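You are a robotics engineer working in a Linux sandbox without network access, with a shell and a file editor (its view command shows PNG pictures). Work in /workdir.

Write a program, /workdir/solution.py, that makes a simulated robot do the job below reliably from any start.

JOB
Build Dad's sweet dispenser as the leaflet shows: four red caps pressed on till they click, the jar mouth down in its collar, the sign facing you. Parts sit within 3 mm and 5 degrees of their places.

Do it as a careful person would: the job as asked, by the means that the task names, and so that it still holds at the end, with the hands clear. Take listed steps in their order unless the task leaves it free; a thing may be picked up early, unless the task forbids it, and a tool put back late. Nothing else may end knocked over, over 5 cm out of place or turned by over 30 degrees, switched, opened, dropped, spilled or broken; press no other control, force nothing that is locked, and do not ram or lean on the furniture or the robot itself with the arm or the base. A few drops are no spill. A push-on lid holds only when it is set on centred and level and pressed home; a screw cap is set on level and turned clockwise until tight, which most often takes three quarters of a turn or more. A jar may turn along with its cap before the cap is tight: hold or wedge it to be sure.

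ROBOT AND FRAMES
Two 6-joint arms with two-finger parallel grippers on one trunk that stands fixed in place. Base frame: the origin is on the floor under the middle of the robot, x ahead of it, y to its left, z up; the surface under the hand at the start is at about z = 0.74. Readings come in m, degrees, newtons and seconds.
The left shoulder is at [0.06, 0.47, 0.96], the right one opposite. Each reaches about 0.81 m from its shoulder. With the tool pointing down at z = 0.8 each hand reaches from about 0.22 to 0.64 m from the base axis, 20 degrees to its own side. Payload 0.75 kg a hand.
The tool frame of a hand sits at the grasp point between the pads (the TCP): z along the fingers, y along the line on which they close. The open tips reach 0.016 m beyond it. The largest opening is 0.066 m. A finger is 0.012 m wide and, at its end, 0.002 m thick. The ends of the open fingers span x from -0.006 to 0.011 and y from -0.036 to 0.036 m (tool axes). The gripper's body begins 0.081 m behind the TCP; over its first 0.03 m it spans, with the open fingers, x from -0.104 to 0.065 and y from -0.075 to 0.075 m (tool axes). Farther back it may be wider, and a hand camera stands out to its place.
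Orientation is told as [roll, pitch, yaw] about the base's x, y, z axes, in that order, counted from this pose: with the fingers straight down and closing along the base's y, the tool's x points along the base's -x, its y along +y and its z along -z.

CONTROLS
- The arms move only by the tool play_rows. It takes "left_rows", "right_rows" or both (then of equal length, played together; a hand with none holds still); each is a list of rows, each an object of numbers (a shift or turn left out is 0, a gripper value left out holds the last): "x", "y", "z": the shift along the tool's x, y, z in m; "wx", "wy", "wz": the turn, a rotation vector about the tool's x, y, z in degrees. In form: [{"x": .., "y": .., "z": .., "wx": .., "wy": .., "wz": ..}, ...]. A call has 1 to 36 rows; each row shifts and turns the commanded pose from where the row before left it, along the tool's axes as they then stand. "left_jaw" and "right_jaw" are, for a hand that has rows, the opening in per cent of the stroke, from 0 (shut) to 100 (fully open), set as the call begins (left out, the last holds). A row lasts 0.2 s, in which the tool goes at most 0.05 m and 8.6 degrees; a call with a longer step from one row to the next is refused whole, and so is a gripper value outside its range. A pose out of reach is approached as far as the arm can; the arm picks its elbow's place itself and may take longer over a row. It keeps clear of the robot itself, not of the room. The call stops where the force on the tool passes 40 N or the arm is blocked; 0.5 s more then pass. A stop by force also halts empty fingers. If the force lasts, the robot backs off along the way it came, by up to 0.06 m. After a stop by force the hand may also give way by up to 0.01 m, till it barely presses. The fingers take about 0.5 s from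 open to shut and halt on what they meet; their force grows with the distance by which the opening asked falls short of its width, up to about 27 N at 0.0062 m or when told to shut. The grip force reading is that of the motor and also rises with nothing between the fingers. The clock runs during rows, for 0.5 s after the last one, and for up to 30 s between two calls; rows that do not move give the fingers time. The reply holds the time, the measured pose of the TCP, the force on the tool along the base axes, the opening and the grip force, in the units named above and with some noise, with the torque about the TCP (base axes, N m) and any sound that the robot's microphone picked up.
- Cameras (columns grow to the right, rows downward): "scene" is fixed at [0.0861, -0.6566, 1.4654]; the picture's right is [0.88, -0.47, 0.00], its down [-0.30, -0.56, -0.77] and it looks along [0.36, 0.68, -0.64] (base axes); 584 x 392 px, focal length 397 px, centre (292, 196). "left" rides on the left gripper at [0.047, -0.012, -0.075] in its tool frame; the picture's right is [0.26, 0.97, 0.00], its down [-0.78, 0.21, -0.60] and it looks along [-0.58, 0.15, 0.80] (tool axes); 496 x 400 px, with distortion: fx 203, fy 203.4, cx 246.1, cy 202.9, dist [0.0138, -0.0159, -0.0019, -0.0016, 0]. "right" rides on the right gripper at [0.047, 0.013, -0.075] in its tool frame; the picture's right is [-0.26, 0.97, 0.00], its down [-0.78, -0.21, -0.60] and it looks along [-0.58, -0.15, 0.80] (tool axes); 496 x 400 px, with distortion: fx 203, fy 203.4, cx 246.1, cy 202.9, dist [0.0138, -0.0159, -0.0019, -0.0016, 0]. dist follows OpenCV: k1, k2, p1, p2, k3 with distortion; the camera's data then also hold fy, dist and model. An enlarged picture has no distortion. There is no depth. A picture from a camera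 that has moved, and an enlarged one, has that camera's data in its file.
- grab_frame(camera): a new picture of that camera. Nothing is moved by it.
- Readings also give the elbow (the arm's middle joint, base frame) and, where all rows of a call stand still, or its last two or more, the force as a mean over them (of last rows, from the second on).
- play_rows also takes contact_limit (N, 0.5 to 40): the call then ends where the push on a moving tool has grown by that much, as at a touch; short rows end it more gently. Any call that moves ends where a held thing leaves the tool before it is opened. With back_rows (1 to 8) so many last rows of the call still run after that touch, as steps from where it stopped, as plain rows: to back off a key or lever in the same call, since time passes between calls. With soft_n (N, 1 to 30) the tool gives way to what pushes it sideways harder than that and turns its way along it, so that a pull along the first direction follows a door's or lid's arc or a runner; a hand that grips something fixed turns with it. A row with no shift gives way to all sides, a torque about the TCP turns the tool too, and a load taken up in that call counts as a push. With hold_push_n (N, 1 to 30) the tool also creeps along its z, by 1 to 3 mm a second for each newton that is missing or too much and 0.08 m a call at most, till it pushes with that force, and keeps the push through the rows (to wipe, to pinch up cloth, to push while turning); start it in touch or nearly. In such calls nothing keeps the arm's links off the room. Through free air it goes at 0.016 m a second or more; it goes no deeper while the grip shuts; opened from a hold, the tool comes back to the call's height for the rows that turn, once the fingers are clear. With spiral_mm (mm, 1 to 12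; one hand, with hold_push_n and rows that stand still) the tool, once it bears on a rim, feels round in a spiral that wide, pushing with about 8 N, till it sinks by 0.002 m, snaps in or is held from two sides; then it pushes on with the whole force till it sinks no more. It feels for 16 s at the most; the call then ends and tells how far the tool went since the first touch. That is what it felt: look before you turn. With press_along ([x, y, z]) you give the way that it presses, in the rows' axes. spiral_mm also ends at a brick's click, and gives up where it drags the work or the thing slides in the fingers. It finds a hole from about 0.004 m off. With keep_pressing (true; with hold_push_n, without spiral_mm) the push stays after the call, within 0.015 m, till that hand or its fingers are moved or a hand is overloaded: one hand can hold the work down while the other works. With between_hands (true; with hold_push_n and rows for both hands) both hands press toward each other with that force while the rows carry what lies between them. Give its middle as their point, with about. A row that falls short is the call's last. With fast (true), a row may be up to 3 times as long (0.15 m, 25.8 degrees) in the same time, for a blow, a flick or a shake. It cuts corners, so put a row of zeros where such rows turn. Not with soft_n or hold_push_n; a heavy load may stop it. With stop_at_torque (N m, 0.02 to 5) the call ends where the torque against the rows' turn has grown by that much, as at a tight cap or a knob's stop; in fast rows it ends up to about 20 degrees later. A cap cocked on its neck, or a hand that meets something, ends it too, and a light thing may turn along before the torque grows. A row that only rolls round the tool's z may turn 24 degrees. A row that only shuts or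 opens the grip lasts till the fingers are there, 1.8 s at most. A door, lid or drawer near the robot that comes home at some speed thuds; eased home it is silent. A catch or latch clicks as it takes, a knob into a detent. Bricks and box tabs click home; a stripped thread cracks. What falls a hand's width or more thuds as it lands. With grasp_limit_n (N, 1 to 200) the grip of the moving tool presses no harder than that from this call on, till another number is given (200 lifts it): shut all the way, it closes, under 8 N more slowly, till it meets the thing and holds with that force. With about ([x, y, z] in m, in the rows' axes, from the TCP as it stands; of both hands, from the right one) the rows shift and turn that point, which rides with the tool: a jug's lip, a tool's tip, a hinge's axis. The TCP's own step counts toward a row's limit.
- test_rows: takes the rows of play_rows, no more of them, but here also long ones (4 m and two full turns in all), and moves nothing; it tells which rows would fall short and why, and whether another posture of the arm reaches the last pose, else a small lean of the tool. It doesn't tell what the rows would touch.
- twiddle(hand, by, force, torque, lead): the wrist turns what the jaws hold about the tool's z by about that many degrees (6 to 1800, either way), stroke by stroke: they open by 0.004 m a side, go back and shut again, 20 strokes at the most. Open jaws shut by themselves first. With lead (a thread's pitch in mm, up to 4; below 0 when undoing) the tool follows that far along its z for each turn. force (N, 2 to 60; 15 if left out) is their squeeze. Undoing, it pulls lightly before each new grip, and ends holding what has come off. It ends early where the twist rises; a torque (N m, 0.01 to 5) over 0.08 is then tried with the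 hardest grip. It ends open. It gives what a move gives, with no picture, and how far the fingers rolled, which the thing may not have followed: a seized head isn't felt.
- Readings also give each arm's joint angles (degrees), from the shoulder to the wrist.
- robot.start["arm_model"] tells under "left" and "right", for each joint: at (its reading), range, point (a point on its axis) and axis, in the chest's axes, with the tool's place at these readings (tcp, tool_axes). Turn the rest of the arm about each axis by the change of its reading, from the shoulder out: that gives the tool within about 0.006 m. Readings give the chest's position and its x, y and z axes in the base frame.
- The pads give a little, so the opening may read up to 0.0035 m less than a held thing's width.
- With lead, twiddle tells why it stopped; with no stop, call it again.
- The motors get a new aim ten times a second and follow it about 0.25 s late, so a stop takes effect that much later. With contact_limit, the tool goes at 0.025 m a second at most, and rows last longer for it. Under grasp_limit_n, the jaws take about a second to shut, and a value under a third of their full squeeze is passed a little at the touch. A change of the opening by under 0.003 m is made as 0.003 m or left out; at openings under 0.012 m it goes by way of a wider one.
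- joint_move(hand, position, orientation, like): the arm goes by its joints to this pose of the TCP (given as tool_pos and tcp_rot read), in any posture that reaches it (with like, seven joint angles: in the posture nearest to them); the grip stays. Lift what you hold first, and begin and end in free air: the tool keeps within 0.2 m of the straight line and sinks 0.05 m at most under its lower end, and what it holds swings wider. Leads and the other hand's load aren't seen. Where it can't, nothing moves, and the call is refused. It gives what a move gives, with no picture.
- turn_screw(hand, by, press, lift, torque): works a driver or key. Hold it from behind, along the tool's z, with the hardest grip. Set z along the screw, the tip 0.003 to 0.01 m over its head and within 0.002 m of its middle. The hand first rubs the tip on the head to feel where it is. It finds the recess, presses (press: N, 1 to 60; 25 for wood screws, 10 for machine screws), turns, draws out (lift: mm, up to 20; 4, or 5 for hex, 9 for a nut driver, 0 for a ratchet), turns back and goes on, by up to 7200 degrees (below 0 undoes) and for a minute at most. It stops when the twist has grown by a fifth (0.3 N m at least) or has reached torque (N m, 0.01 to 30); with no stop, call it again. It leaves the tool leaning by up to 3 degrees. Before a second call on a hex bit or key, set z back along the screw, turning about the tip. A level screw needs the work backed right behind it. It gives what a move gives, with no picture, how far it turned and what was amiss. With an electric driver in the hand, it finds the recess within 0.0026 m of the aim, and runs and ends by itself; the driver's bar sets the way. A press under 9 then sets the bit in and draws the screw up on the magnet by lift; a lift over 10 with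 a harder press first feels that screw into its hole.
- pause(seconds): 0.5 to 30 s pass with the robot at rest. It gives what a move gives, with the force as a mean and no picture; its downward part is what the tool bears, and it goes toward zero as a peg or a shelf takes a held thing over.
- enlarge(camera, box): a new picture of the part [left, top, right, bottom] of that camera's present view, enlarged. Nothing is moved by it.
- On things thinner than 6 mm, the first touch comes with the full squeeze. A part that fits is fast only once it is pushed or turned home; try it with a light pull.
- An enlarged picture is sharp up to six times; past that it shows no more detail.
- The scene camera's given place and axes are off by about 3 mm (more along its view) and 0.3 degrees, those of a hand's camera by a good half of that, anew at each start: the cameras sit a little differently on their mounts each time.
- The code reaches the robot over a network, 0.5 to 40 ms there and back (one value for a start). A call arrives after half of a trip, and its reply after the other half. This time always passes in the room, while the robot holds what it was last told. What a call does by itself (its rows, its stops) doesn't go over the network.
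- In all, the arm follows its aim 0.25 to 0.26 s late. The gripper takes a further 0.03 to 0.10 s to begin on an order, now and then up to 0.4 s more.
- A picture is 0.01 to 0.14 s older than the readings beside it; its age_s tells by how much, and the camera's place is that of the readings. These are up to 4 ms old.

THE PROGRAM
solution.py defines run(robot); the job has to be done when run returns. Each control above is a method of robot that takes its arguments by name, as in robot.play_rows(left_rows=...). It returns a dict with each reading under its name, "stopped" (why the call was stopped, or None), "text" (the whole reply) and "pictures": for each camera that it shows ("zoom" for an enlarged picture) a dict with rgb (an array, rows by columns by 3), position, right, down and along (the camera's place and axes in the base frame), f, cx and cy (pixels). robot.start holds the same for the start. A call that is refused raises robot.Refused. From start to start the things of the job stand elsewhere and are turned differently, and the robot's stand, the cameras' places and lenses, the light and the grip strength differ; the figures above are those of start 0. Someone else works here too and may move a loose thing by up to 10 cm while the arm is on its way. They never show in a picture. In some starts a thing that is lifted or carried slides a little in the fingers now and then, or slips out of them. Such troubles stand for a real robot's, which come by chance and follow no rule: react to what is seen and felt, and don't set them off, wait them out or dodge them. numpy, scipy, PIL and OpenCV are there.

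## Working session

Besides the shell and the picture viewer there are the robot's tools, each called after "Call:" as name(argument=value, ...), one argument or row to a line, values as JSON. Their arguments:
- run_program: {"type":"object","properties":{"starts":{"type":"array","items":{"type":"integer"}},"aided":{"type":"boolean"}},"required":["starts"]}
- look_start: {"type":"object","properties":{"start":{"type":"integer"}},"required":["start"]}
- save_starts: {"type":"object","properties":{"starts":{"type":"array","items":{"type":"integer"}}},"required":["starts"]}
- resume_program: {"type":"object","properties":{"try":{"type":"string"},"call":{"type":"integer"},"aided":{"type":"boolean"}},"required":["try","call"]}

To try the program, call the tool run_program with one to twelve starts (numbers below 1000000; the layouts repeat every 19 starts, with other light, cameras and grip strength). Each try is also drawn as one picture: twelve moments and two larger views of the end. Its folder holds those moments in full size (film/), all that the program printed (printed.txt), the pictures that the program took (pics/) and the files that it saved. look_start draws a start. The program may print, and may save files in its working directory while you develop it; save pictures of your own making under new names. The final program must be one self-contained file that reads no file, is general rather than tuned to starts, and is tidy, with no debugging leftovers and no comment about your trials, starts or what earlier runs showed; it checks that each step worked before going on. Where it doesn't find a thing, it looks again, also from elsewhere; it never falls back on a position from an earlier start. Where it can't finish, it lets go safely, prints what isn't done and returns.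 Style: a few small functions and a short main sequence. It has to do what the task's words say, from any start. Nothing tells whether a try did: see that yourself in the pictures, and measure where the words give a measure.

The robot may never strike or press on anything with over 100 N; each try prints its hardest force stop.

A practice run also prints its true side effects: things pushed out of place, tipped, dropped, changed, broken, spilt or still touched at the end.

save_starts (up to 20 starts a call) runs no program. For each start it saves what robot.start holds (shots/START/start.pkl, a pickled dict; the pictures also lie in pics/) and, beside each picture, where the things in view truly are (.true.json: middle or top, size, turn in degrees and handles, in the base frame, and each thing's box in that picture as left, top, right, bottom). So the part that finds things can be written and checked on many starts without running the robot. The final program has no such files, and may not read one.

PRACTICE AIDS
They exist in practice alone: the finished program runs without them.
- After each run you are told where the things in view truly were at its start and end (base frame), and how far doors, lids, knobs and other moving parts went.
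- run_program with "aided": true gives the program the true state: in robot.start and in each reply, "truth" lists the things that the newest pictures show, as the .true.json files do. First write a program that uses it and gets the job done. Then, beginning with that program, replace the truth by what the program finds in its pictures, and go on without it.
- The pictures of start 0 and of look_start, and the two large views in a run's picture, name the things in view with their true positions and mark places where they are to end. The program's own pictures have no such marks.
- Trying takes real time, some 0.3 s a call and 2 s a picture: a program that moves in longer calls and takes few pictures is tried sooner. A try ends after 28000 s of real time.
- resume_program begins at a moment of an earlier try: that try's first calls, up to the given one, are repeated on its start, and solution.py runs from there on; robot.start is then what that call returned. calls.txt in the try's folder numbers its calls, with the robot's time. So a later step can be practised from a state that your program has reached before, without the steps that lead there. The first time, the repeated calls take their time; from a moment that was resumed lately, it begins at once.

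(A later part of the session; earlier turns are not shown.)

```bash
cd /workdir; f(){ sed -n '/== state drum/,$p' runs/070_start$1/log.txt | grep "INJECT\|PUSH\|REGRIP\|STUCK\|plan\|== state\|TRUTH\|inspect\|  splay" | sed -e "s/ \[('[ad].*//" | awk '/  splay/{print substr($0,1,110);next}{print substr($0,1,100)}'; }; for s in 186 167; do echo "#### $s"; f $s; done
```

```text
#### 186
== state drum call 435 time 880.0 802.7 cpu 66
#435 plan acrylic pane right True 2.2 [   8.1    0.    54.5   -0.  -150.    -0. ]
INJECT
#479  splay [8.8 2.5 0.8] [8.7 2.4 1.1] [8.7 3.2 0.7] [7.6 0.6 3.6] [7.3 1.8 3.1]
TRUTH splay 3.3 [([0.393, -0.023, 0.824], 0), ([0.396, 0.048, 0.824], 2)]
INJECT
#496  splay [9.  1.3 0.6] [8.9 1.3 0.7] [8.9 1.9 0.6] [ 7.7 -0.3  3.3] [7.3 1.7 3.6]
#499  splay [9.1 1.4 0.7] [9.  1.4 0.8] [9.  1.7 0.7] [ 8.2 -0.1  3.3] [8.  0.4 3.1]
TRUTH splay 2.1 [([0.393, -0.023, 0.824], 0), ([0.396, 0.047, 0.824], 2)]
#519 STUCK the base is not where it was
#532 plan acrylic pane right False 7.3 [   7.1   -0.8   52.1   -1.2 -150.3   -0.7]
TRUTH splay 0.0 [([0.393, -0.023, 0.824], 1), ([0.396, 0.049, 0.824], 3)]
TRUTH splay 0.0 [([0.393, -0.023, 0.824], 1), ([0.396, 0.049, 0.824], 3)]
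TRUTH splay 0.0 [([0.393, -0.023, 0.824], 1), ([0.396, 0.049, 0.824], 3)]
TRUTH splay 0.0 [([0.393, -0.023, 0.824], 1), ([0.396, 0.049, 0.824], 3)]
TRUTH splay 0.0 [([0.393, -0.023, 0.824], 1), ([0.396, 0.049, 0.824], 3)]
#595 inspect acrylic pane [4.8 2.9 4.2 4.  3.6 3.2] [-1.   0.5 -0.2 -0.3 -0.7  1.4]
#601  splay [9.4 3.3 3.8] [9.3 3.3 3.8] [9.3 3.8 3.5] [9.2 3.2 4. ] [9.1 3.7 3.7]
#619  splay [ 9.6  0.6 -0.9] [ 9.5  0.8 -0.9] [ 9.4  1.4 -1.1] [ 9.5  0.5 -0.7] [ 9.3  2.  -0.7]
#619 plan acrylic pane right True 2.3 [  2.9   0.   57.5 173.9   0.  -46.6]
#646  splay [ 9.1  0.7 -0.6] [ 8.9  1.9 -1.1] [ 7.6  4.8 -1.1] [ 8.9  0.5 -0.2] [7.3 4.8 0.4]
TRUTH splay 0.1 [([0.393, -0.023, 0.824], 0), ([0.396, 0.045, 0.824], 0)]
#662  splay [ 8.7  1.8 -0.2] [ 8.7  2.2 -0.1] [ 7.1  5.  -0.5] [8.4 1.  1. ] [6.7 5.  1.5]
TRUTH splay 2.1 [([0.393, -0.023, 0.824], 1), ([0.395, 0.045, 0.824], 0)]
#668  splay [ 8.6  0.9 -1.2] [ 8.1  1.6 -0.3] [ 7.1  5.6 -1.5] [7.6 0.3 1.7] [5.8 4.8 2.4]
TRUTH splay -0.2 [([0.393, -0.022, 0.824], 0), ([0.396, 0.045, 0.824], 0)]
#670 inspect acrylic pane [8.7] [ 0.7  0.2  0.4  0.1 -0.1 -0.2]
== state acrylic_pane call 670 time 1335.5 1401.6 cpu 93
TRUTH pane [([0.393, -0.022, 0.824], 0), ([0.396, 0.045, 0.824], 0)]
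#670 plan back panel right True 4.2 [   9.4    0.    53.    -0.  -140.    -0. ]
#701  splay [ 8.7  0.8 -0.9] [8.4 1.4 0.7] [ 8.   3.1 -0.8] [ 6.9 -0.1  2. ] [5.1 3.8 2.7]
TRUTH splay -0.1 [([0.393, -0.023, 0.824], 0), ([0.396, 0.045, 0.824], 0)]
#717  splay [ 8.5  0.7 -0.9] [ 8.2  2.  -0.8] [ 7.6  3.5 -0.9] [5.4 2.  3.3] [4.9 4.  4.1]
TRUTH splay -0.2 [([0.393, -0.022, 0.824], 0), ([0.396, 0.045, 0.824], 0)]
PUSH
#736  splay [ 7.2 -0.9  0.5] [9.1 3.5 1.5] [5.8 3.5 0.8] [ 8.7 -0.9  5.8] [7.3 3.6 5.9]
TRUTH splay 5.0 [([0.393, -0.023, 0.824], 0), ([0.396, 0.048, 0.824], 2)]
#742  splay [9.1 3.1 1.4] [9.  2.9 1.7] [9.  3.4 1.3] [8.9 2.4 2.1] [8.9 3.2 1.6]
#759  splay [ 9.4  0.6 -1.3] [ 9.2  0.7 -1.3] [ 9.   2.4 -1.3] [ 9.2  0.6 -1.2] [ 9.1  1.8 -1.3]
#762 inspect back panel [9.8] [-0.6  0.2 -0.1  0.3  0.2 -0.2]
== state back_panel call 762 time 1607.9 1623.0 cpu 106
TRUTH panel [([0.393, -0.022, 0.824], 0), ([0.396, 0.045, 0.824], 0)]
REGRIP
#762 plan back panel left True 6.0 [ 10.1   0.   65.5   0.  150.    0. ]
#791  splay [ 8.5  1.1 -1.1] [ 8.4  1.  -0.2] [ 7.   5.3 -0.9] [7.2 0.9 2.7] [5.9 5.  3.2]
TRUTH splay -0.1 [([0.393, -0.022, 0.824], 0), ([0.396, 0.045, 0.824], 0)]
#807  splay [ 8.   0.6 -0.8] [8.1 1.5 0.3] [ 6.4  5.2 -0.7] [6.4 0.7 3.8] [5.  4.7 4.4]
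TRUTH splay 1.8 [([0.394, -0.023, 0.824], 0), ([0.396, 0.046, 0.824], 0)]
#813  splay [ 8.1  0.4 -0.8] [ 8.1  1.4 -0. ] [ 6.2  5.1 -0.7] [6.3 0.9 3.6] [4.5 5.5 4.2]
TRUTH splay 1.4 [([0.393, -0.023, 0.824], 0), ([0.396, 0.046, 0.824], 0)]
#815 inspect back panel [9.3] [ 0.5  0.1  0.2 -0.  -0.7  0.4]
== state regrip call 815 time 1718.3 1653.1 cpu 115
TRUTH regrip [([0.393, -0.023, 0.824], 0), ([0.396, 0.046, 0.824], 0)]
PUSH
#832 plan top plate right True 5.3 [   0.9   -0.2   31.4 -173.3   22.8   30.5]
TRUTH splay 0.0 [([0.393, -0.022, 0.824], 0), ([0.396, 0.046, 0.824], 0)]
TRUTH splay 0.0 [([0.393, -0.022, 0.824], 0), ([0.396, 0.045, 0.824], 0)]
TRUTH splay 0.0 [([0.393, -0.022, 0.824], 0), ([0.396, 0.046, 0.824], 0)]
#879 inspect top plate [9.4] [ 0.   0.6  0.2  0.3 -0.1 -0.3]
== state top_plate call 879 time 1787.4 1836.6 cpu 120
TRUTH plate [([0.393, -0.022, 0.824], 0), ([0.396, 0.046, 0.824], 0)]
#### 167
== state drum call 359 time 694.5 602.9 cpu 63
#359 plan acrylic pane right True 2.2 [   8.1    0.    54.5   -0.  -150.    -0. ]
INJECT
#394  splay [8.7 2.2 0.4] [8.9 1.5 3.2] [8.8 3.7 0.6] [8.9 1.3 3.2] [7.4 3.  3.2]
TRUTH splay 4.6 [([0.394, 0.048, 0.824], 1), ([0.392, -0.022, 0.824], 2)]
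#408  splay [6.8 0.2 0.8] [7.  1.9 3.7] [6.5 3.2 0.8] [ 9.  -0.1  7. ] [8.6 2.7 7. ]
TRUTH splay 6.9 [([0.394, 0.051, 0.824], 3), ([0.391, -0.021, 0.824], 0)]
#414  splay [7.1 1.1 0.2] [7.1 1.1 2.7] [7.1 1.6 1.1] [8.8 1.1 7.4] [8.7 1.1 7.5]
TRUTH splay 8.5 [([0.394, 0.051, 0.824], 3), ([0.391, -0.022, 0.824], 1)]
#420  splay [8.7 0.9 1.8] [9.2 1.1 7. ] [8.6 1.1 2.2] [9.2 1.1 7. ] [9.1 1.2 7. ]
#439  splay [9.1 1.9 4.7] [9.  2.4 4.6] [9.  4.6 3.2] [9.  1.9 5.4] [8.9 3.7 4. ]
#460  splay [8.7 0.4 1.7] [9.1 0.6 6.1] [8.6 0.6 2.2] [9.1 0.5 7.3] [9.  0.7 7.1]
#479  splay [8.3 1.8 1. ] [8.9 2.2 4.9] [8.9 4.3 3.4] [8.9 1.9 5.4] [8.8 2.9 4.6]
#479 STUCK the acrylic pane forces the side boards apart
#486 plan acrylic pane left True 1.7 [ -0.9   0.   65.9   0.  160.    0. ]
#539  splay [ 7.6  1.8 -0.6] [8.8 2.6 4.3] [ 7.6  3.5 -0.4] [8.8 2.5 4.4] [8.6 2.7 4.4]
TRUTH splay 6.9 [([0.393, 0.051, 0.824], 3), ([0.391, -0.021, 0.824], 1)]
#540 STUCK the acrylic pane does not go in
#547 plan acrylic pane left True 101.0 [ -4.    0.5  62.3   0.  151.8  -1.2]
#569  splay [8.3 1.  2.8] [8.6 1.5 3.7] [8.6 2.  3.5] [8.7 1.  4.5] [8.6 2.  4.1]
TRUTH splay 5.4 [([0.393, 0.051, 0.824], 3), ([0.391, -0.02, 0.824], 0)]
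#576  splay [8.9 1.8 2.1] [9.2 2.3 3. ] [9.2 2.6 2.8] [8.1 1.4 5.4] [7.9 2.3 5.1]
TRUTH splay 5.4 [([0.393, 0.05, 0.824], 2), ([0.391, -0.021, 0.824], 0)]
#577 STUCK the acrylic pane does not go in
#602 plan acrylic pane left True 101.1 [ -1.9   0.8  61.8   0.5 149.3  -1.4]
#622  splay [ 9.1  0.9 -0.6] [9.  0.4 0.3] [ 8.6  2.7 -1. ] [7.5 0.4 2.9] [6.8 2.5 3.1]
TRUTH splay 0.3 [([0.393, 0.047, 0.824], 0), ([0.391, -0.02, 0.824], 0)]
#635  splay [8.8 1.3 2.2] [8.7 1.6 2.5] [8.6 3.3 1.5] [7.6 1.  4.1] [6.8 4.6 3.9]
TRUTH splay 3.6 [([0.393, 0.049, 0.824], 2), ([0.391, -0.021, 0.824], 0)]
#642  splay [9.2 1.3 0.3] [9.1 1.1 0.8] [9.1 1.6 0.1] [7.8 0.5 4.7] [7.6 1.  4.6]
TRUTH splay 1.5 [([0.393, 0.048, 0.824], 1), ([0.391, -0.021, 0.824], 0)]
#655  splay [9.1 1.2 0.3] [8.9 0.8 1.2] [9.1 1.7 0.1] [7.5 0.5 4.1] [6.9 2.8 4.5]
TRUTH splay 1.5 [([0.393, 0.048, 0.824], 1), ([0.391, -0.02, 0.824], 0)]
#673  splay [ 8.9  0.9 -0.6] [8.7 0.4 0.7] [ 8.   4.1 -0.6] [7.  0.6 4.3] [6.2 4.  4.5]
TRUTH splay 0.3 [([0.393, 0.047, 0.824], 0), ([0.391, -0.02, 0.824], 0)]
#679  splay [ 8.9  0.8 -0.7] [ 8.8  0.6 -0. ] [ 7.7  4.2 -0.8] [7.2 0.7 4.2] [6.  4.1 4.4]
TRUTH splay 0.0 [([0.393, 0.047, 0.824], 0), ([0.391, -0.02, 0.824], 0)]
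#681 inspect acrylic pane [8.4] [-0.5 -0.3  0.1 -0.   0.3  0.1]
== state acrylic_pane call 681 time 1355.8 1213.3 cpu 115
TRUTH pane [([0.393, 0.047, 0.824], 0), ([0.391, -0.02, 0.824], 0)]
#681 plan back panel right True 4.3 [   9.4    0.    53.    -0.  -140.    -0. ]
#711  splay [ 9.2  0.9 -1. ] [ 9.   0.6 -0.5] [ 8.9  2.2 -0.9] [6.7 0.2 5.7] [6.4 2.1 5.6]
TRUTH splay -0.1 [([0.393, 0.047, 0.824], 0), ([0.391, -0.02, 0.824], 0)]
#728  splay [ 9.1  0.7 -1.2] [ 8.8  0.6 -1. ] [ 7.7  3.6 -1.1] [6.  0.3 5. ] [5.  3.7 5.2]
TRUTH splay -0.5 [([0.393, 0.047, 0.824], 0), ([0.391, -0.02, 0.824], 0)]
PUSH
#747  splay [ 6.9  1.2 -1.4] [9.1 2.5 3.6] [7.6 2.5 0. ] [8.7 1.3 4.5] [7.9 5.3 3.7]
TRUTH splay 6.1 [([0.393, 0.051, 0.824], 3), ([0.391, -0.021, 0.824], 1)]
#753  splay [9.2 2.1 3.5] [9.1 2.2 3.6] [9.1 2.4 3.5] [9.2 1.7 4.1] [9.  2.2 3.8]
#770  splay [ 9.3  0.2 -0.3] [ 9.2  0.4 -0.4] [ 9.3  1.3 -1.1] [ 9.2  0.  -0. ] [9.1 0.5 0.2]
#773 inspect back panel [9.8] [-0.5 -0.4 -0.1 -0.1  0.   0.3]
== state back_panel call 773 time 1570.9 1585.9 cpu 127
TRUTH panel [([0.393, 0.048, 0.824], 0), ([0.391, -0.02, 0.824], 0)]
REGRIP
#773 plan back panel left True 5.2 [ 10.1   0.   65.5   0.  150.    0. ]
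#807  splay [ 8.2  0.2 -0.7] [ 8.3  1.2 -0.4] [ 6.8  4.9 -0.8] [7.3 0.7 2.5] [5.9 4.6 3.2]
TRUTH splay 0.9 [([0.393, 0.048, 0.824], 0), ([0.392, -0.02, 0.824], 0)]
#821  splay [8.8 1.  1.4] [8.7 1.2 1.5] [8.7 1.1 1.4] [6.6 1.2 5. ] [6.3 1.4 5.8]
#824  splay [8.1 1.9 1.4] [8.4 3.2 1.4] [8.5 3.3 1.3] [7.4 2.5 2.5] [6.7 3.2 4.1]
TRUTH splay 4.6 [([0.393, 0.049, 0.824], 1), ([0.392, -0.021, 0.824], 0)]
#831  splay [9.  1.4 0.1] [8.8 1.5 0.3] [7.7 3.2 0.1] [8.5 0.9 2.1] [6.9 4.4 2.1]
TRUTH splay 1.5 [([0.393, 0.048, 0.824], 1), ([0.392, -0.02, 0.824], 0)]
#844  splay [ 9.   1.4 -1.1] [ 8.8  1.6 -0.9] [ 7.   5.3 -1. ] [7.2 0.8 3.7] [5.6 4.7 3.8]
TRUTH splay 0.3 [([0.394, 0.048, 0.824], 0), ([0.392, -0.02, 0.824], 0)]
#862  splay [ 9.1  2.9 -0.6] [8.9 2.5 1.2] [ 9.   3.1 -0.6] [6.6 2.5 3.9] [6.5 3.4 4.9]
#865  splay [ 9.1  2.9 -0.6] [8.9 2.5 1.3] [ 9.   3.1 -0.6] [6.7 2.6 4.9] [6.5 3.4 4.9]
TRUTH splay 2.3 [([0.394, 0.048, 0.825], 1), ([0.393, -0.021, 0.825], 1)]
#871  splay [ 7.9  0.5 -0.7] [ 8.3  1.4 -0.4] [ 6.5  5.4 -0.8] [5.6 0.5 4.7] [4.2 5.1 4.6]
TRUTH splay 1.0 [([0.394, 0.048, 0.824], 0), ([0.392, -0.02, 0.824], 0)]
#873 inspect back panel [8.9] [ 0.4  0.3  0.6  0.  -0.8  0. ]
== state regrip call 873 time 1777.5 1771.0 cpu 145
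TRUTH regrip [([0.394, 0.048, 0.824], 0), ([0.392, -0.02, 0.824], 0)]
PUSH
#884 plan top plate right True 5.4 [   0.9   -0.2   31.4 -173.3   22.8   30.5]
TRUTH splay 0.0 [([0.394, 0.048, 0.824], 0), ([0.392, -0.02, 0.824], 0)]
TRUTH splay 0.0 [([0.394, 0.048, 0.824], 0), ([0.391, -0.02, 0.824], 0)]
TRUTH splay 0.0 [([0.393, 0.048, 0.824], 0), ([0.391, -0.02, 0.824], 0)]
#932 inspect top plate [9.1] [ 0.3 -0.6  0.2 -0.1  0.2 -0.3]
== state top_plate call 932 time 1838.4 1895.0 cpu 150
TRUTH plate [([0.393, 0.048, 0.824], 0), ([0.391, -0.02, 0.824], 0)]
```

```bash
cd /workdir; grep -n "^def \|^class " src/p5_plan.py; sed -n '/^def align/,/^def calibrate/p' src/p5_plan.py | head -220
```

```text
7:class Bench:
70:def clearance(moving, standing, enough=30.0):
82:def swept(arm, joints):
88:def path_is_clear(arm, path, standing, margin):
96:def obstacles(bench, arm):
100:def way_out(bench, arm, T):
120:def travel(bench, arm, T):
138:def go_to(bench, arm, T):
146:def park(bench, arm):
152:def lookout(arm, point, distance, lean, sideways, roll):
159:def go_and_see(bench, arm, point, distance, lean=15, sideways=0, roll=0):
174:def solve_errors(bench, sightings):
191:def spot_base(bench, arm):
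204:def sight_base(bench, arm, reach):
216:def calibrate(bench):
249:def spread_for(view, point, step):
254:def resting(thing):
260:def is_taken(bench, thing):
265:def shows_most(bench, view, thing):
269:def likeness(bench, views, thing):
280:def resting_poses(bench, view, thing, centre, reach, roll=0):
296:def guesses(bench, views, thing, centre, reach):
311:def tipped_poses(bench, views, part, T):
325:def find(bench, views, thing, centre, reach):
349:def views_of(bench, arm, centre, reach):
358:def find_at(bench, centre, reach, things):
366:def search(bench, thing):
377:def survey(bench):
393:def look_again(bench, arm, thing, reach=14):
407:def align(bench, view, root, node, spreads):
def align(bench, view, root, node, spreads):
    """Move a node until a view shows the base or a tray, with what sits in it, in place; False if it is not seen."""
    results = [(SURE, node.local)]
    for blurs in (WIDE[3:], WIDE):
        if max(score for score, _ in results) < 0.85:
            node.local = results[0][1]
            things = [t for t in bench.riding(root) if not t.kind.clear]
            results.append((fit([view], things, {node: spreads}, bench.known(), blurs), node.local))
    score, node.local = max(results, key=lambda result: result[0])
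    note("  align", np.array([r[0] for r in results[1:]]) * 10, six(inv(results[0][1]) @ node.local))
    return score > SURE
```

```bash
cd /workdir; sed -n '1,68p;245,406p' src/p5_plan.py; grep -n "^SURE\|^AT_REST\|^NEARLY\|^WIDE\|^RACK_DEPTH\|^WEDGED" src/*.py
```

```text
# ------------------------------------------------------------------------------------ getting about

ROOMY = 18.0


class Bench:
    """The robot's arms and everything that stands before them."""

    def __init__(self, robot):
        self.arms = [Arm(robot, "left"), Arm(robot, "right")]
        self.arms[0].other, self.arms[1].other = self.arms[::-1]
        self.base, self.parts = Thing("base", BASE), leaflet_parts()
        self.trays = [Thing("woodwork tray", WOODWORK_TRAY), Thing("fittings tray", FITTINGS_TRAY)]

    def tray_of(self, part):
        return self.trays[part.kind not in WOODWORK]

    def known(self):
        return [t for t in [self.base] + self.trays + self.parts if t.local is not None]

    def riding(self, root):
        """The base or a tray, and the parts that sit in it."""
        return [t for t in self.known() if root in t.chain()]

    def loose(self):
        """The parts that are not yet in the dispenser."""
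        return [part for part in self.parts if part.parent is not self.base]

    def standing(self, but=()):
        """Shapes and poses of the things that no hand holds."""
        return [(t.shape, t.pose) for t in self.known() if t not in but and all(t is not a.load for a in self.arms)]

    def floor(self, points):
        """The height of the surface under each point."""
        heights = np.full(len(points), TABLE)
        for thing, half, top in [(t, (146, 141), TRAY_FLOOR) for t in self.trays] + [(self.base, (100, 85), BASE_THICK)]:
            if thing.local is not None:
                heights[(np.abs(apply(inv(thing.pose), points)[:, :2]) < half).all(1)] = TABLE + top
        return heights

    def upright(self, part):
        """The pose in which a part would stand right under where it is."""
        height = self.floor(part.pose[None, :3, 3])[0] - part.shape.corners[:, 2].min()
        return flat(*part.pose[:2, 3], height, yaw_of(part.pose))

    def seats(self, part):
        """A part's place in the dispenser, in each turn that will do."""
        kind = part.kind
        return [Seat(part.seat @ pose(turn=Z * twin), self.base, kind.depth, HOSTS.get(kind, BASE)) for twin in kind.twins]

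    def slots(self, part):
        """The places in a tray's rack that fit a part."""
        tray, yaws = self.tray_of(part), (0, 180) if part.kind is BOARD else (0,)
        return [Seat(flat(*slot, yaw), tray, RACK_DEPTH, tray.kind) for slot in RACK_SLOTS.get(part.kind, []) for yaw in yaws]

    def settle(self, thing):
        """Count a part as being in a slot or in its seat if it stands there; a cap is only home once it has clicked."""
        seats = self.seats(thing) if thing in self.parts and thing.kind is not CAP else []
        for seat, reach in [(slot, 7) for slot in self.slots(thing)] + [(seat, 3) for seat in seats]:
            off = six(inv(seat.pose) @ thing.pose)
            if norm(off[:3]) < reach and norm(off[3:]) < 8:
                thing.put(seat.pose, seat.parent)

    def level_base(self):
        """Forget the slight tilt and height by which close looks make up for the errors of one posture."""
        self.base.put(flat(*self.base.pose[:2, 3], TABLE + BASE_THICK, yaw_of(self.base.pose)))

WIDE = (18, 13, 10, 7, 5, 3, 2, 1.5, 1.2)
SURE, LIKELY = 0.62, 0.66


def spread_for(view, point, step):
    """How many pixels half a step at this point makes."""
    return max(2.0, 0.6 * step * view.f / apply(inv(view.pose), point)[2])


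def resting(thing):
    """How freely a thing may have moved on what it rests on: sideways and about the vertical."""
    up = thing.pose[2, :3] ** 2
    return np.r_[6 - 5.6 * up, 0.4 + 5.6 * up]


def is_taken(bench, thing):
    """Whether a part stands where another one is known to be."""
    return thing in bench.parts and any(t is not thing and t in bench.parts and norm(t.middle - thing.middle) < 11 for t in bench.known())


def shows_most(bench, view, thing):
    return Edges(view, thing, [t for t in bench.known() if thing not in t.chain()]).shown > 0.55


def likeness(bench, views, thing):
    """How well the views bear out a thing where it stands; one view alone does not do."""
    T, scores = thing.pose, []
    for view in views:
        if shows_most(bench, view, thing):
            score = fit([view], [thing], {thing: NEARLY}, bench.known(), (2.5, 2, 1.5, 1.2))
            scores.append(score * min(1.0, 0.5 + view.tinted(thing)))
            thing.put(T)
    return sum(scores) / max(len(scores), 1.6)


def resting_poses(bench, view, thing, centre, reach, roll=0):
    """The likeliest poses of a thing anywhere within reach of a point, upright or rolled onto its side."""
    step = np.clip(thing.shape.radius / 8, 2.5, 5)
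    shifts = grid(reach, step)
    if thing in bench.parts:
        shifts[:, 2] = bench.floor(shifts + centre) - TABLE
        shifts = shifts[shifts[:, 0] + centre[0] < bench.tray_of(thing).pose[0, 3] + 165]
        for other in (t for t in bench.parts if t.local is not None and t is not thing):
            shifts = shifts[norm(shifts[:, :2] + centre[:2] - other.middle[:2]) > 14]
    yaws = np.arange(0, 360 if roll else 360 / len(thing.kind.twins), 15 if thing.kind.twins is ANY_TURN else 6)
    yaws = span(24, 3) - 90 if thing in bench.trays else yaws
    rolled = pose(turn=X * roll) @ pose(-Z * thing.shape.middle)
    turns = [flat(*centre[:2], TABLE - apply(rolled, thing.shape.corners)[:, 2].min(), yaw) @ rolled for yaw in yaws]
    return rank_poses(view, thing, turns, shifts, spread_for(view, centre, step), 3)


def guesses(bench, views, thing, centre, reach):
    """Lists of (view, pose) to try, each with the likeness it needs: in the rack, where last seen, anywhere, toppled."""
    if thing in bench.parts and bench.tray_of(thing).local is None:
        return
    if thing.kind in RACK_SLOTS:
        faint = thing.kind.clear and not thing.grips_tried
        yield itertools.product(views, [slot.pose for slot in bench.slots(thing)]), LIKELY - 0.14 * faint
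    if thing.local is not None:
        yield itertools.product(views, [thing.pose]), LIKELY
    if thing.kind not in SHEETS:
        yield [(view, T) for view in views for T in resting_poses(bench, view, thing, centre, reach)], LIKELY
    if thing.kind in (JAR, BOARD) and thing.grips_tried:
        yield [(view, T) for view in views for side in BOTH for T in resting_poses(bench, view, thing, centre, reach, 90 * side)], LIKELY


def tipped_poses(bench, views, part, T):
    """(likeness, pose) of a part that is tipped or propped up near a pose, as by a rim; they count for a little less."""
    found, spreads = [], (6, 6, 6, 0.1 if part.kind is DRUM else 10, 10, 10)
    for axis, side in itertools.product((X, Y, Z)[part.kind is DRUM:], BOTH):
        if abs(T[2, :3] @ axis) < 0.5:
            part.put(raised(T, 6) @ pose(part.shape.middle, 12 * side * axis) @ pose(-part.shape.middle))
            for blurs in (WIDE, WIDE[3:]):
                fit(views, [part], {part: spreads}, bench.known(), blurs)
            heights = part.corners[:, 2]
            if np.abs(heights - apply(T, part.shape.corners)[:, 2]).max() > 4 and (heights - bench.floor(part.corners)).min() > -4:
                found.append((likeness(bench, views, part) - 0.07, part.pose))
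    return found


def find(bench, views, thing, centre, reach):
    """Find a thing in the views of a place; False, with its pose as it was, unless they bear one out."""
    before = thing.local, thing.parent
    for tries, needed in guesses(bench, views, thing, centre, reach):
        fitted, scored = [], [(0.0, None)]
        for view, T in tries:
            thing.put(T)
            if not is_taken(bench, thing) and shows_most(bench, view, thing):
                fitted.append((fit([view], [thing], {thing: resting(thing)}, bench.known()), thing.pose))
        for _, T in sorted(fitted, key=lambda f: -f[0])[:4]:
            thing.put(T)
            scored.append((likeness(bench, views, thing), T))
        if thing in bench.parts and thing.grips_tried and thing.kind is not PANE and max(s[0] for s in scored) < 0.9:
            scored += [found for _, T in scored[1:] for found in tipped_poses(bench, views, thing, T)]
        score, T = max(scored, key=lambda s: s[0])
        note("  find", thing.name, "%.2f" % score, T is not None and six(T), np.array([s[0] for s in scored]) * 10)
        if score > needed:
            thing.put(T)
            bench.settle(thing)
            return True
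        thing.local, thing.parent = before
    return False


def views_of(bench, arm, centre, reach):
    """Pictures of a place on the table from three sides."""
    views = []
    for sideways, roll in ((15, 35), (-15, -35), (0, 85), (0, 0), (0, -85)):
        if len(views) < 3 and go_and_see(bench, arm, centre, 150 + 1.3 * reach, 12, sideways * arm.side, roll * arm.side):
            views.append(arm.picture(rod(reach, 0, 40, centre), 1.0))
    return views


def find_at(bench, centre, reach, things):
    """Look for things round a point; gives those that are not there."""
    arm = min(bench.arms, key=lambda arm: (arm.load is not None, -arm.side * centre[1]))
    park(bench, arm.other)
    views = views_of(bench, arm, np.r_[centre[:2], TABLE], reach)
    return [thing for thing in things if not find(bench, views, thing, np.r_[centre[:2], TABLE], reach)]


def search(bench, thing):
    """Look for a thing where it was last seen, and then all over the bench."""
    middle = np.mean([tray.pose[:3, 3] for tray in bench.trays], axis=0)
    near = (bench.tray_of(thing) if thing.local is None else thing).middle
    places = [middle + (x, y, 0) for y in (0, 200, -200, 400, -400) for x in (-80, 80)]
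    for place in [near] + sorted(places, key=lambda place: norm(place - near)):
        if not find_at(bench, place, 225 if thing is bench.base else 140, [thing]):
            return
    raise Stuck("the %s is not to be found" % thing.name, thing)


def survey(bench):
    """Find the trays, the loose parts on them and the base."""
    middle = np.r_[np.mean([t.pose[:2, 3] for t in bench.known() if t not in bench.parts], axis=0), TABLE]
    taken = bench.riding(bench.base) + [arm.load for arm in bench.arms]
    for tray, kinds, side in zip(bench.trays, (WOODWORK, FITTINGS), (1, -1)):
        parts = [part for kind in kinds for part in bench.parts if part.kind is kind and part not in taken]
        for shift in ((-15, 0, 0), (-60, -50 * side, 0), (-15, 60 * side, 0)):
            find_at(bench, (middle + (-50, 290 * side, 0) if tray.local is None else tray.middle) + shift, 225, [tray] + parts)
            parts = [part for part in parts if part.local is None]
            if tray.local is not None and not parts:
                break
        if tray.local is None:
            raise Stuck("the %s is not to be found" % tray.name)
    find_at(bench, np.mean([tray.middle for tray in bench.trays], axis=0), 225, [bench.base])


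def look_again(bench, arm, thing, reach=14):
    """Refine a standing thing's pose from where the arm is; False if it is not there."""
    T, view = thing.pose, arm.picture(np.vstack([thing.corners + d for d in box(reach, reach, 0)]))
    if thing.kind.clear and thing.parent in bench.trays:
        return align(bench, view, thing.parent, thing.parent, AT_REST)
    turns = [T] if thing.kind.twins is ANY_TURN else [pose(T[:3, 3], Z * yaw) @ pose(-T[:3, 3]) @ T for yaw in span(reach, 3.5)]
    poses = [T] + rank_poses(view, thing, turns, grid(reach, 1.5), spread_for(view, thing.middle, 1.5), 2)
    score = best_fit(view, thing, poses, resting(thing), bench.known())
    note("  look", thing.name, score * 10, six(inv(T) @ thing.pose))
    if score < SURE:
        thing.put(T, thing.parent)
    return score >= SURE


src/p5_plan.py:243:NEARLY = (1.5, 1.5, 1, 0.3, 0.3, 1)
src/p5_plan.py:244:AT_REST = (2, 2, 1.5, 0.3, 0.3, 0.5)
src/p5_plan.py:245:WIDE = (18, 13, 10, 7, 5, 3, 2, 1.5, 1.2)
src/p5_plan.py:246:SURE, LIKELY = 0.62, 0.66
```

```bash
cd /workdir; for s in 183 164 162 166; do echo "#### $s"; sed -n '/== state drum/,$p' runs/070_start$s/log.txt | grep "INJECT\|PUSH\|REGRIP\|STUCK\|plan\|== state\|TRUTH splay\|inspect" | sed -e "s/ \[(.*//" | cut -c1-64 | tr '\n' '|' | sed 's/TRUTH splay//g'; echo; done; grep -n "rack\|RACK\|slot" src/p2_kit.py
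```

```text
#### 183
== state drum call 278 time 645.9 461.7 cpu 52|#278 plan acrylic pane right True 1.9 [-17.6   0.   55.8 177.3  |INJECT| 4.0| 6.0| 8.6|#345 STUCK the base is not where it was|#358 plan acrylic pane left True 2.1 [  0.9   0.   65.9 177.3   | -0.1| 0.9| 0.4|#414 inspect acrylic pane [8.7] [ 0.3 -0.6  0.1  0.   0.1  0.5]|== state acrylic_pane call 414 time 891.9 819.0 cpu 74|#414 plan back panel right True 4.2 [   9.4    0.    53.    -0. | 0.0| 1.9|PUSH| 5.6|#510 inspect back panel [9.8] [-0.2 -0.1 -1.   0.3  0.5 -0.1]|== state back_panel call 510 time 1079.2 1094.3 cpu 89|REGRIP|#510 plan back panel left True 4.6 [ 10.1   0.   65.5   0.  150.| -0.5| 1.6| 1.2|#569 inspect back panel [9.5] [ 1.3 -0.5  0.1  0.  -1.3 -0.4]|== state regrip call 569 time 1221.0 1124.4 cpu 99|PUSH|#582 plan top plate right True 4.1 [   6.4   -1.7   29.3  -20.9 | 0.0| 0.0| 0.0| 0.0| 0.0| 0.0| 0.0| 0.0|#713 inspect top plate [9.5] [0.7 0.7 0.2 0.  0.  0.1]|== state top_plate call 713 time 1432.8 1522.0 cpu 110|
#### 164
== state drum call 269 time 552.1 452.2 cpu 55|#269 plan acrylic pane right True 1.9 [-17.6   0.   55.8 177.3  |INJECT| 3.9| 11.2| 8.0|#341 STUCK the base is not where it was|#354 plan acrylic pane left True 2.0 [  0.9   0.   65.9 177.3   | 0.2| 0.5| 0.4|#408 inspect acrylic pane [8.4] [ 0.4  0.2  0.  -0.1 -0.2  0.7]|== state acrylic_pane call 408 time 802.6 733.5 cpu 76|#408 plan back panel right True 4.2 [   9.4    0.    53.    -0. | 0.2| 0.2| 1.3|PUSH| 5.1|#540 inspect back panel [9.9] [-0.3  0.6  0.2  0.4 -0.1  0.2]|== state back_panel call 540 time 1116.1 1131.1 cpu 94|REGRIP|#540 plan back panel left True 5.0 [ 10.1   0.   65.5   0.  150.| -0.3| 2.2| 0.8|#595 inspect back panel [9.1] [-0.  -0.1 -0.3  0.4 -0.1 -0.3]|== state regrip call 595 time 1227.4 1218.0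 cpu 107|PUSH|#607 plan top plate right True 3.9 [   6.4   -1.7   29.3  -20.9 | 0.0| 0.0| 0.0|#653 inspect top plate [9.7] [-0.1 -0.3 -0.1  0.1  0.2 -0.4]|== state top_plate call 653 time 1282.9 1327.0 cpu 112|
#### 162
== state drum call 322 time 707.9 585.4 cpu 57|#322 plan acrylic pane right True 3.0 [   8.1    0.    54.5   -0|INJECT| 4.1| 5.1| 8.0|#445 STUCK the acrylic pane forces the side boards apart|#452 plan acrylic pane right True 3.6 [-10.1   0.   65.5 173.9  | 0.8| 0.7| 0.6|#508 inspect acrylic pane [8.4] [ 0.6  0.5  0.2 -0.1 -0.1 -0.1]|== state acrylic_pane call 508 time 993.8 1083.9 cpu 85|#508 plan back panel right True 5.4 [   9.4    0.    53.    -0. | 0.2| -0.1|PUSH| 5.8|#606 inspect back panel [9.8] [-0.  -0.3 -0.1  0.2 -0.3  0.2]|== state back_panel call 606 time 1311.2 1326.1 cpu 98|REGRIP|#606 plan back panel right True 8.4 [  -4.9    0.    62.5   -0. | -0.4| -0.3| -0.0|#657 inspect back panel [9.8] [ 0.3 -0.  -0.4  0.1  0.1  0.7]|== state regrip call 657 time 1348.8 1397.9 cpu 106|PUSH|#669 plan top plate right True 5.2 [   6.4   -1.7   29.3  -20.9 | 0.0| 0.0| 0.0|#715 inspect top plate [9.6] [ 0.9 -0.6  0.1  0.  -0.  -0. ]|== state top_plate call 715 time 1455.5 1494.6 cpu 111|
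#### 166
== state drum call 297 time 612.8 513.7 cpu 57|#297 plan acrylic pane right True 1.5 [-17.6   0.   55.8 177.3  |INJECT| 4.1| 7.3| 7.8|#425 STUCK the acrylic pane forces the side boards apart|#432 plan acrylic pane right True 2.2 [ -0.9   0.   65.9   0.  1|#435 STUCK the acrylic pane does not stand as planned|#442 plan acrylic pane right True 3.6 [ -4.9   0.   64.8 179.3  |#445 STUCK the acrylic pane does not stand as planned|#471 plan acrylic pane left True 3.4 [  -4.9    0.    62.5   -0.| 0.9| 0.8| 0.3|#529 inspect acrylic pane [9.5] [-0.6 -0.2 -0.1  0.1 -0.2  0.2]|== state acrylic_pane call 529 time 1078.1 994.3 cpu 88|#529 plan back panel right True 3.4 [   8.1    0.    54.5   -0. | 0.3| 0.2|PUSH| -0.2|#597 inspect back panel [9.9] [-0.3  0.1  0.3  0.  -0.  -0.5]|== state back_panel call 597 time 1223.7 1229.8 cpu 96|REGRIP|#597 plan back panel right True 5.7 [-10.1   0.   65.5 173.9   0| 0.6| 0.2| 0.2|#651 inspect back panel [9.7] [-0.1  0.6 -0.4  0.4  0.3  0.3]|== state regrip call 651 time 1258.5 1325.7 cpu 104|PUSH|#668 plan top plate right True 3.3 [   6.4   -1.7   29.3  -20.9 | 0.0| 0.0| 0.0|#713 inspect top plate [9.8] [ 0.4  0.7  0.1 -0.2  0.4 -0.1]|== state top_plate call 713 time 1388.0 1439.5 cpu 109|
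5:TABLE, TRAY_FLOOR, BASE_THICK, RACK_DEPTH, WEDGED = 740.0, 6.0, 30.0, 12.0, 2.4
78:def tray(fittings, slots):
81:    return Kind(Shape([box(150, 145, (0, TRAY_FLOOR))] + rim + fittings, slots, step=4.1), BIRCH, patches)
118:RACK_SLOTS = {BOARD: [(-100, 70, 10), (-30, 70, 10)], DRUM: [(45.5, -76, 33)],
```

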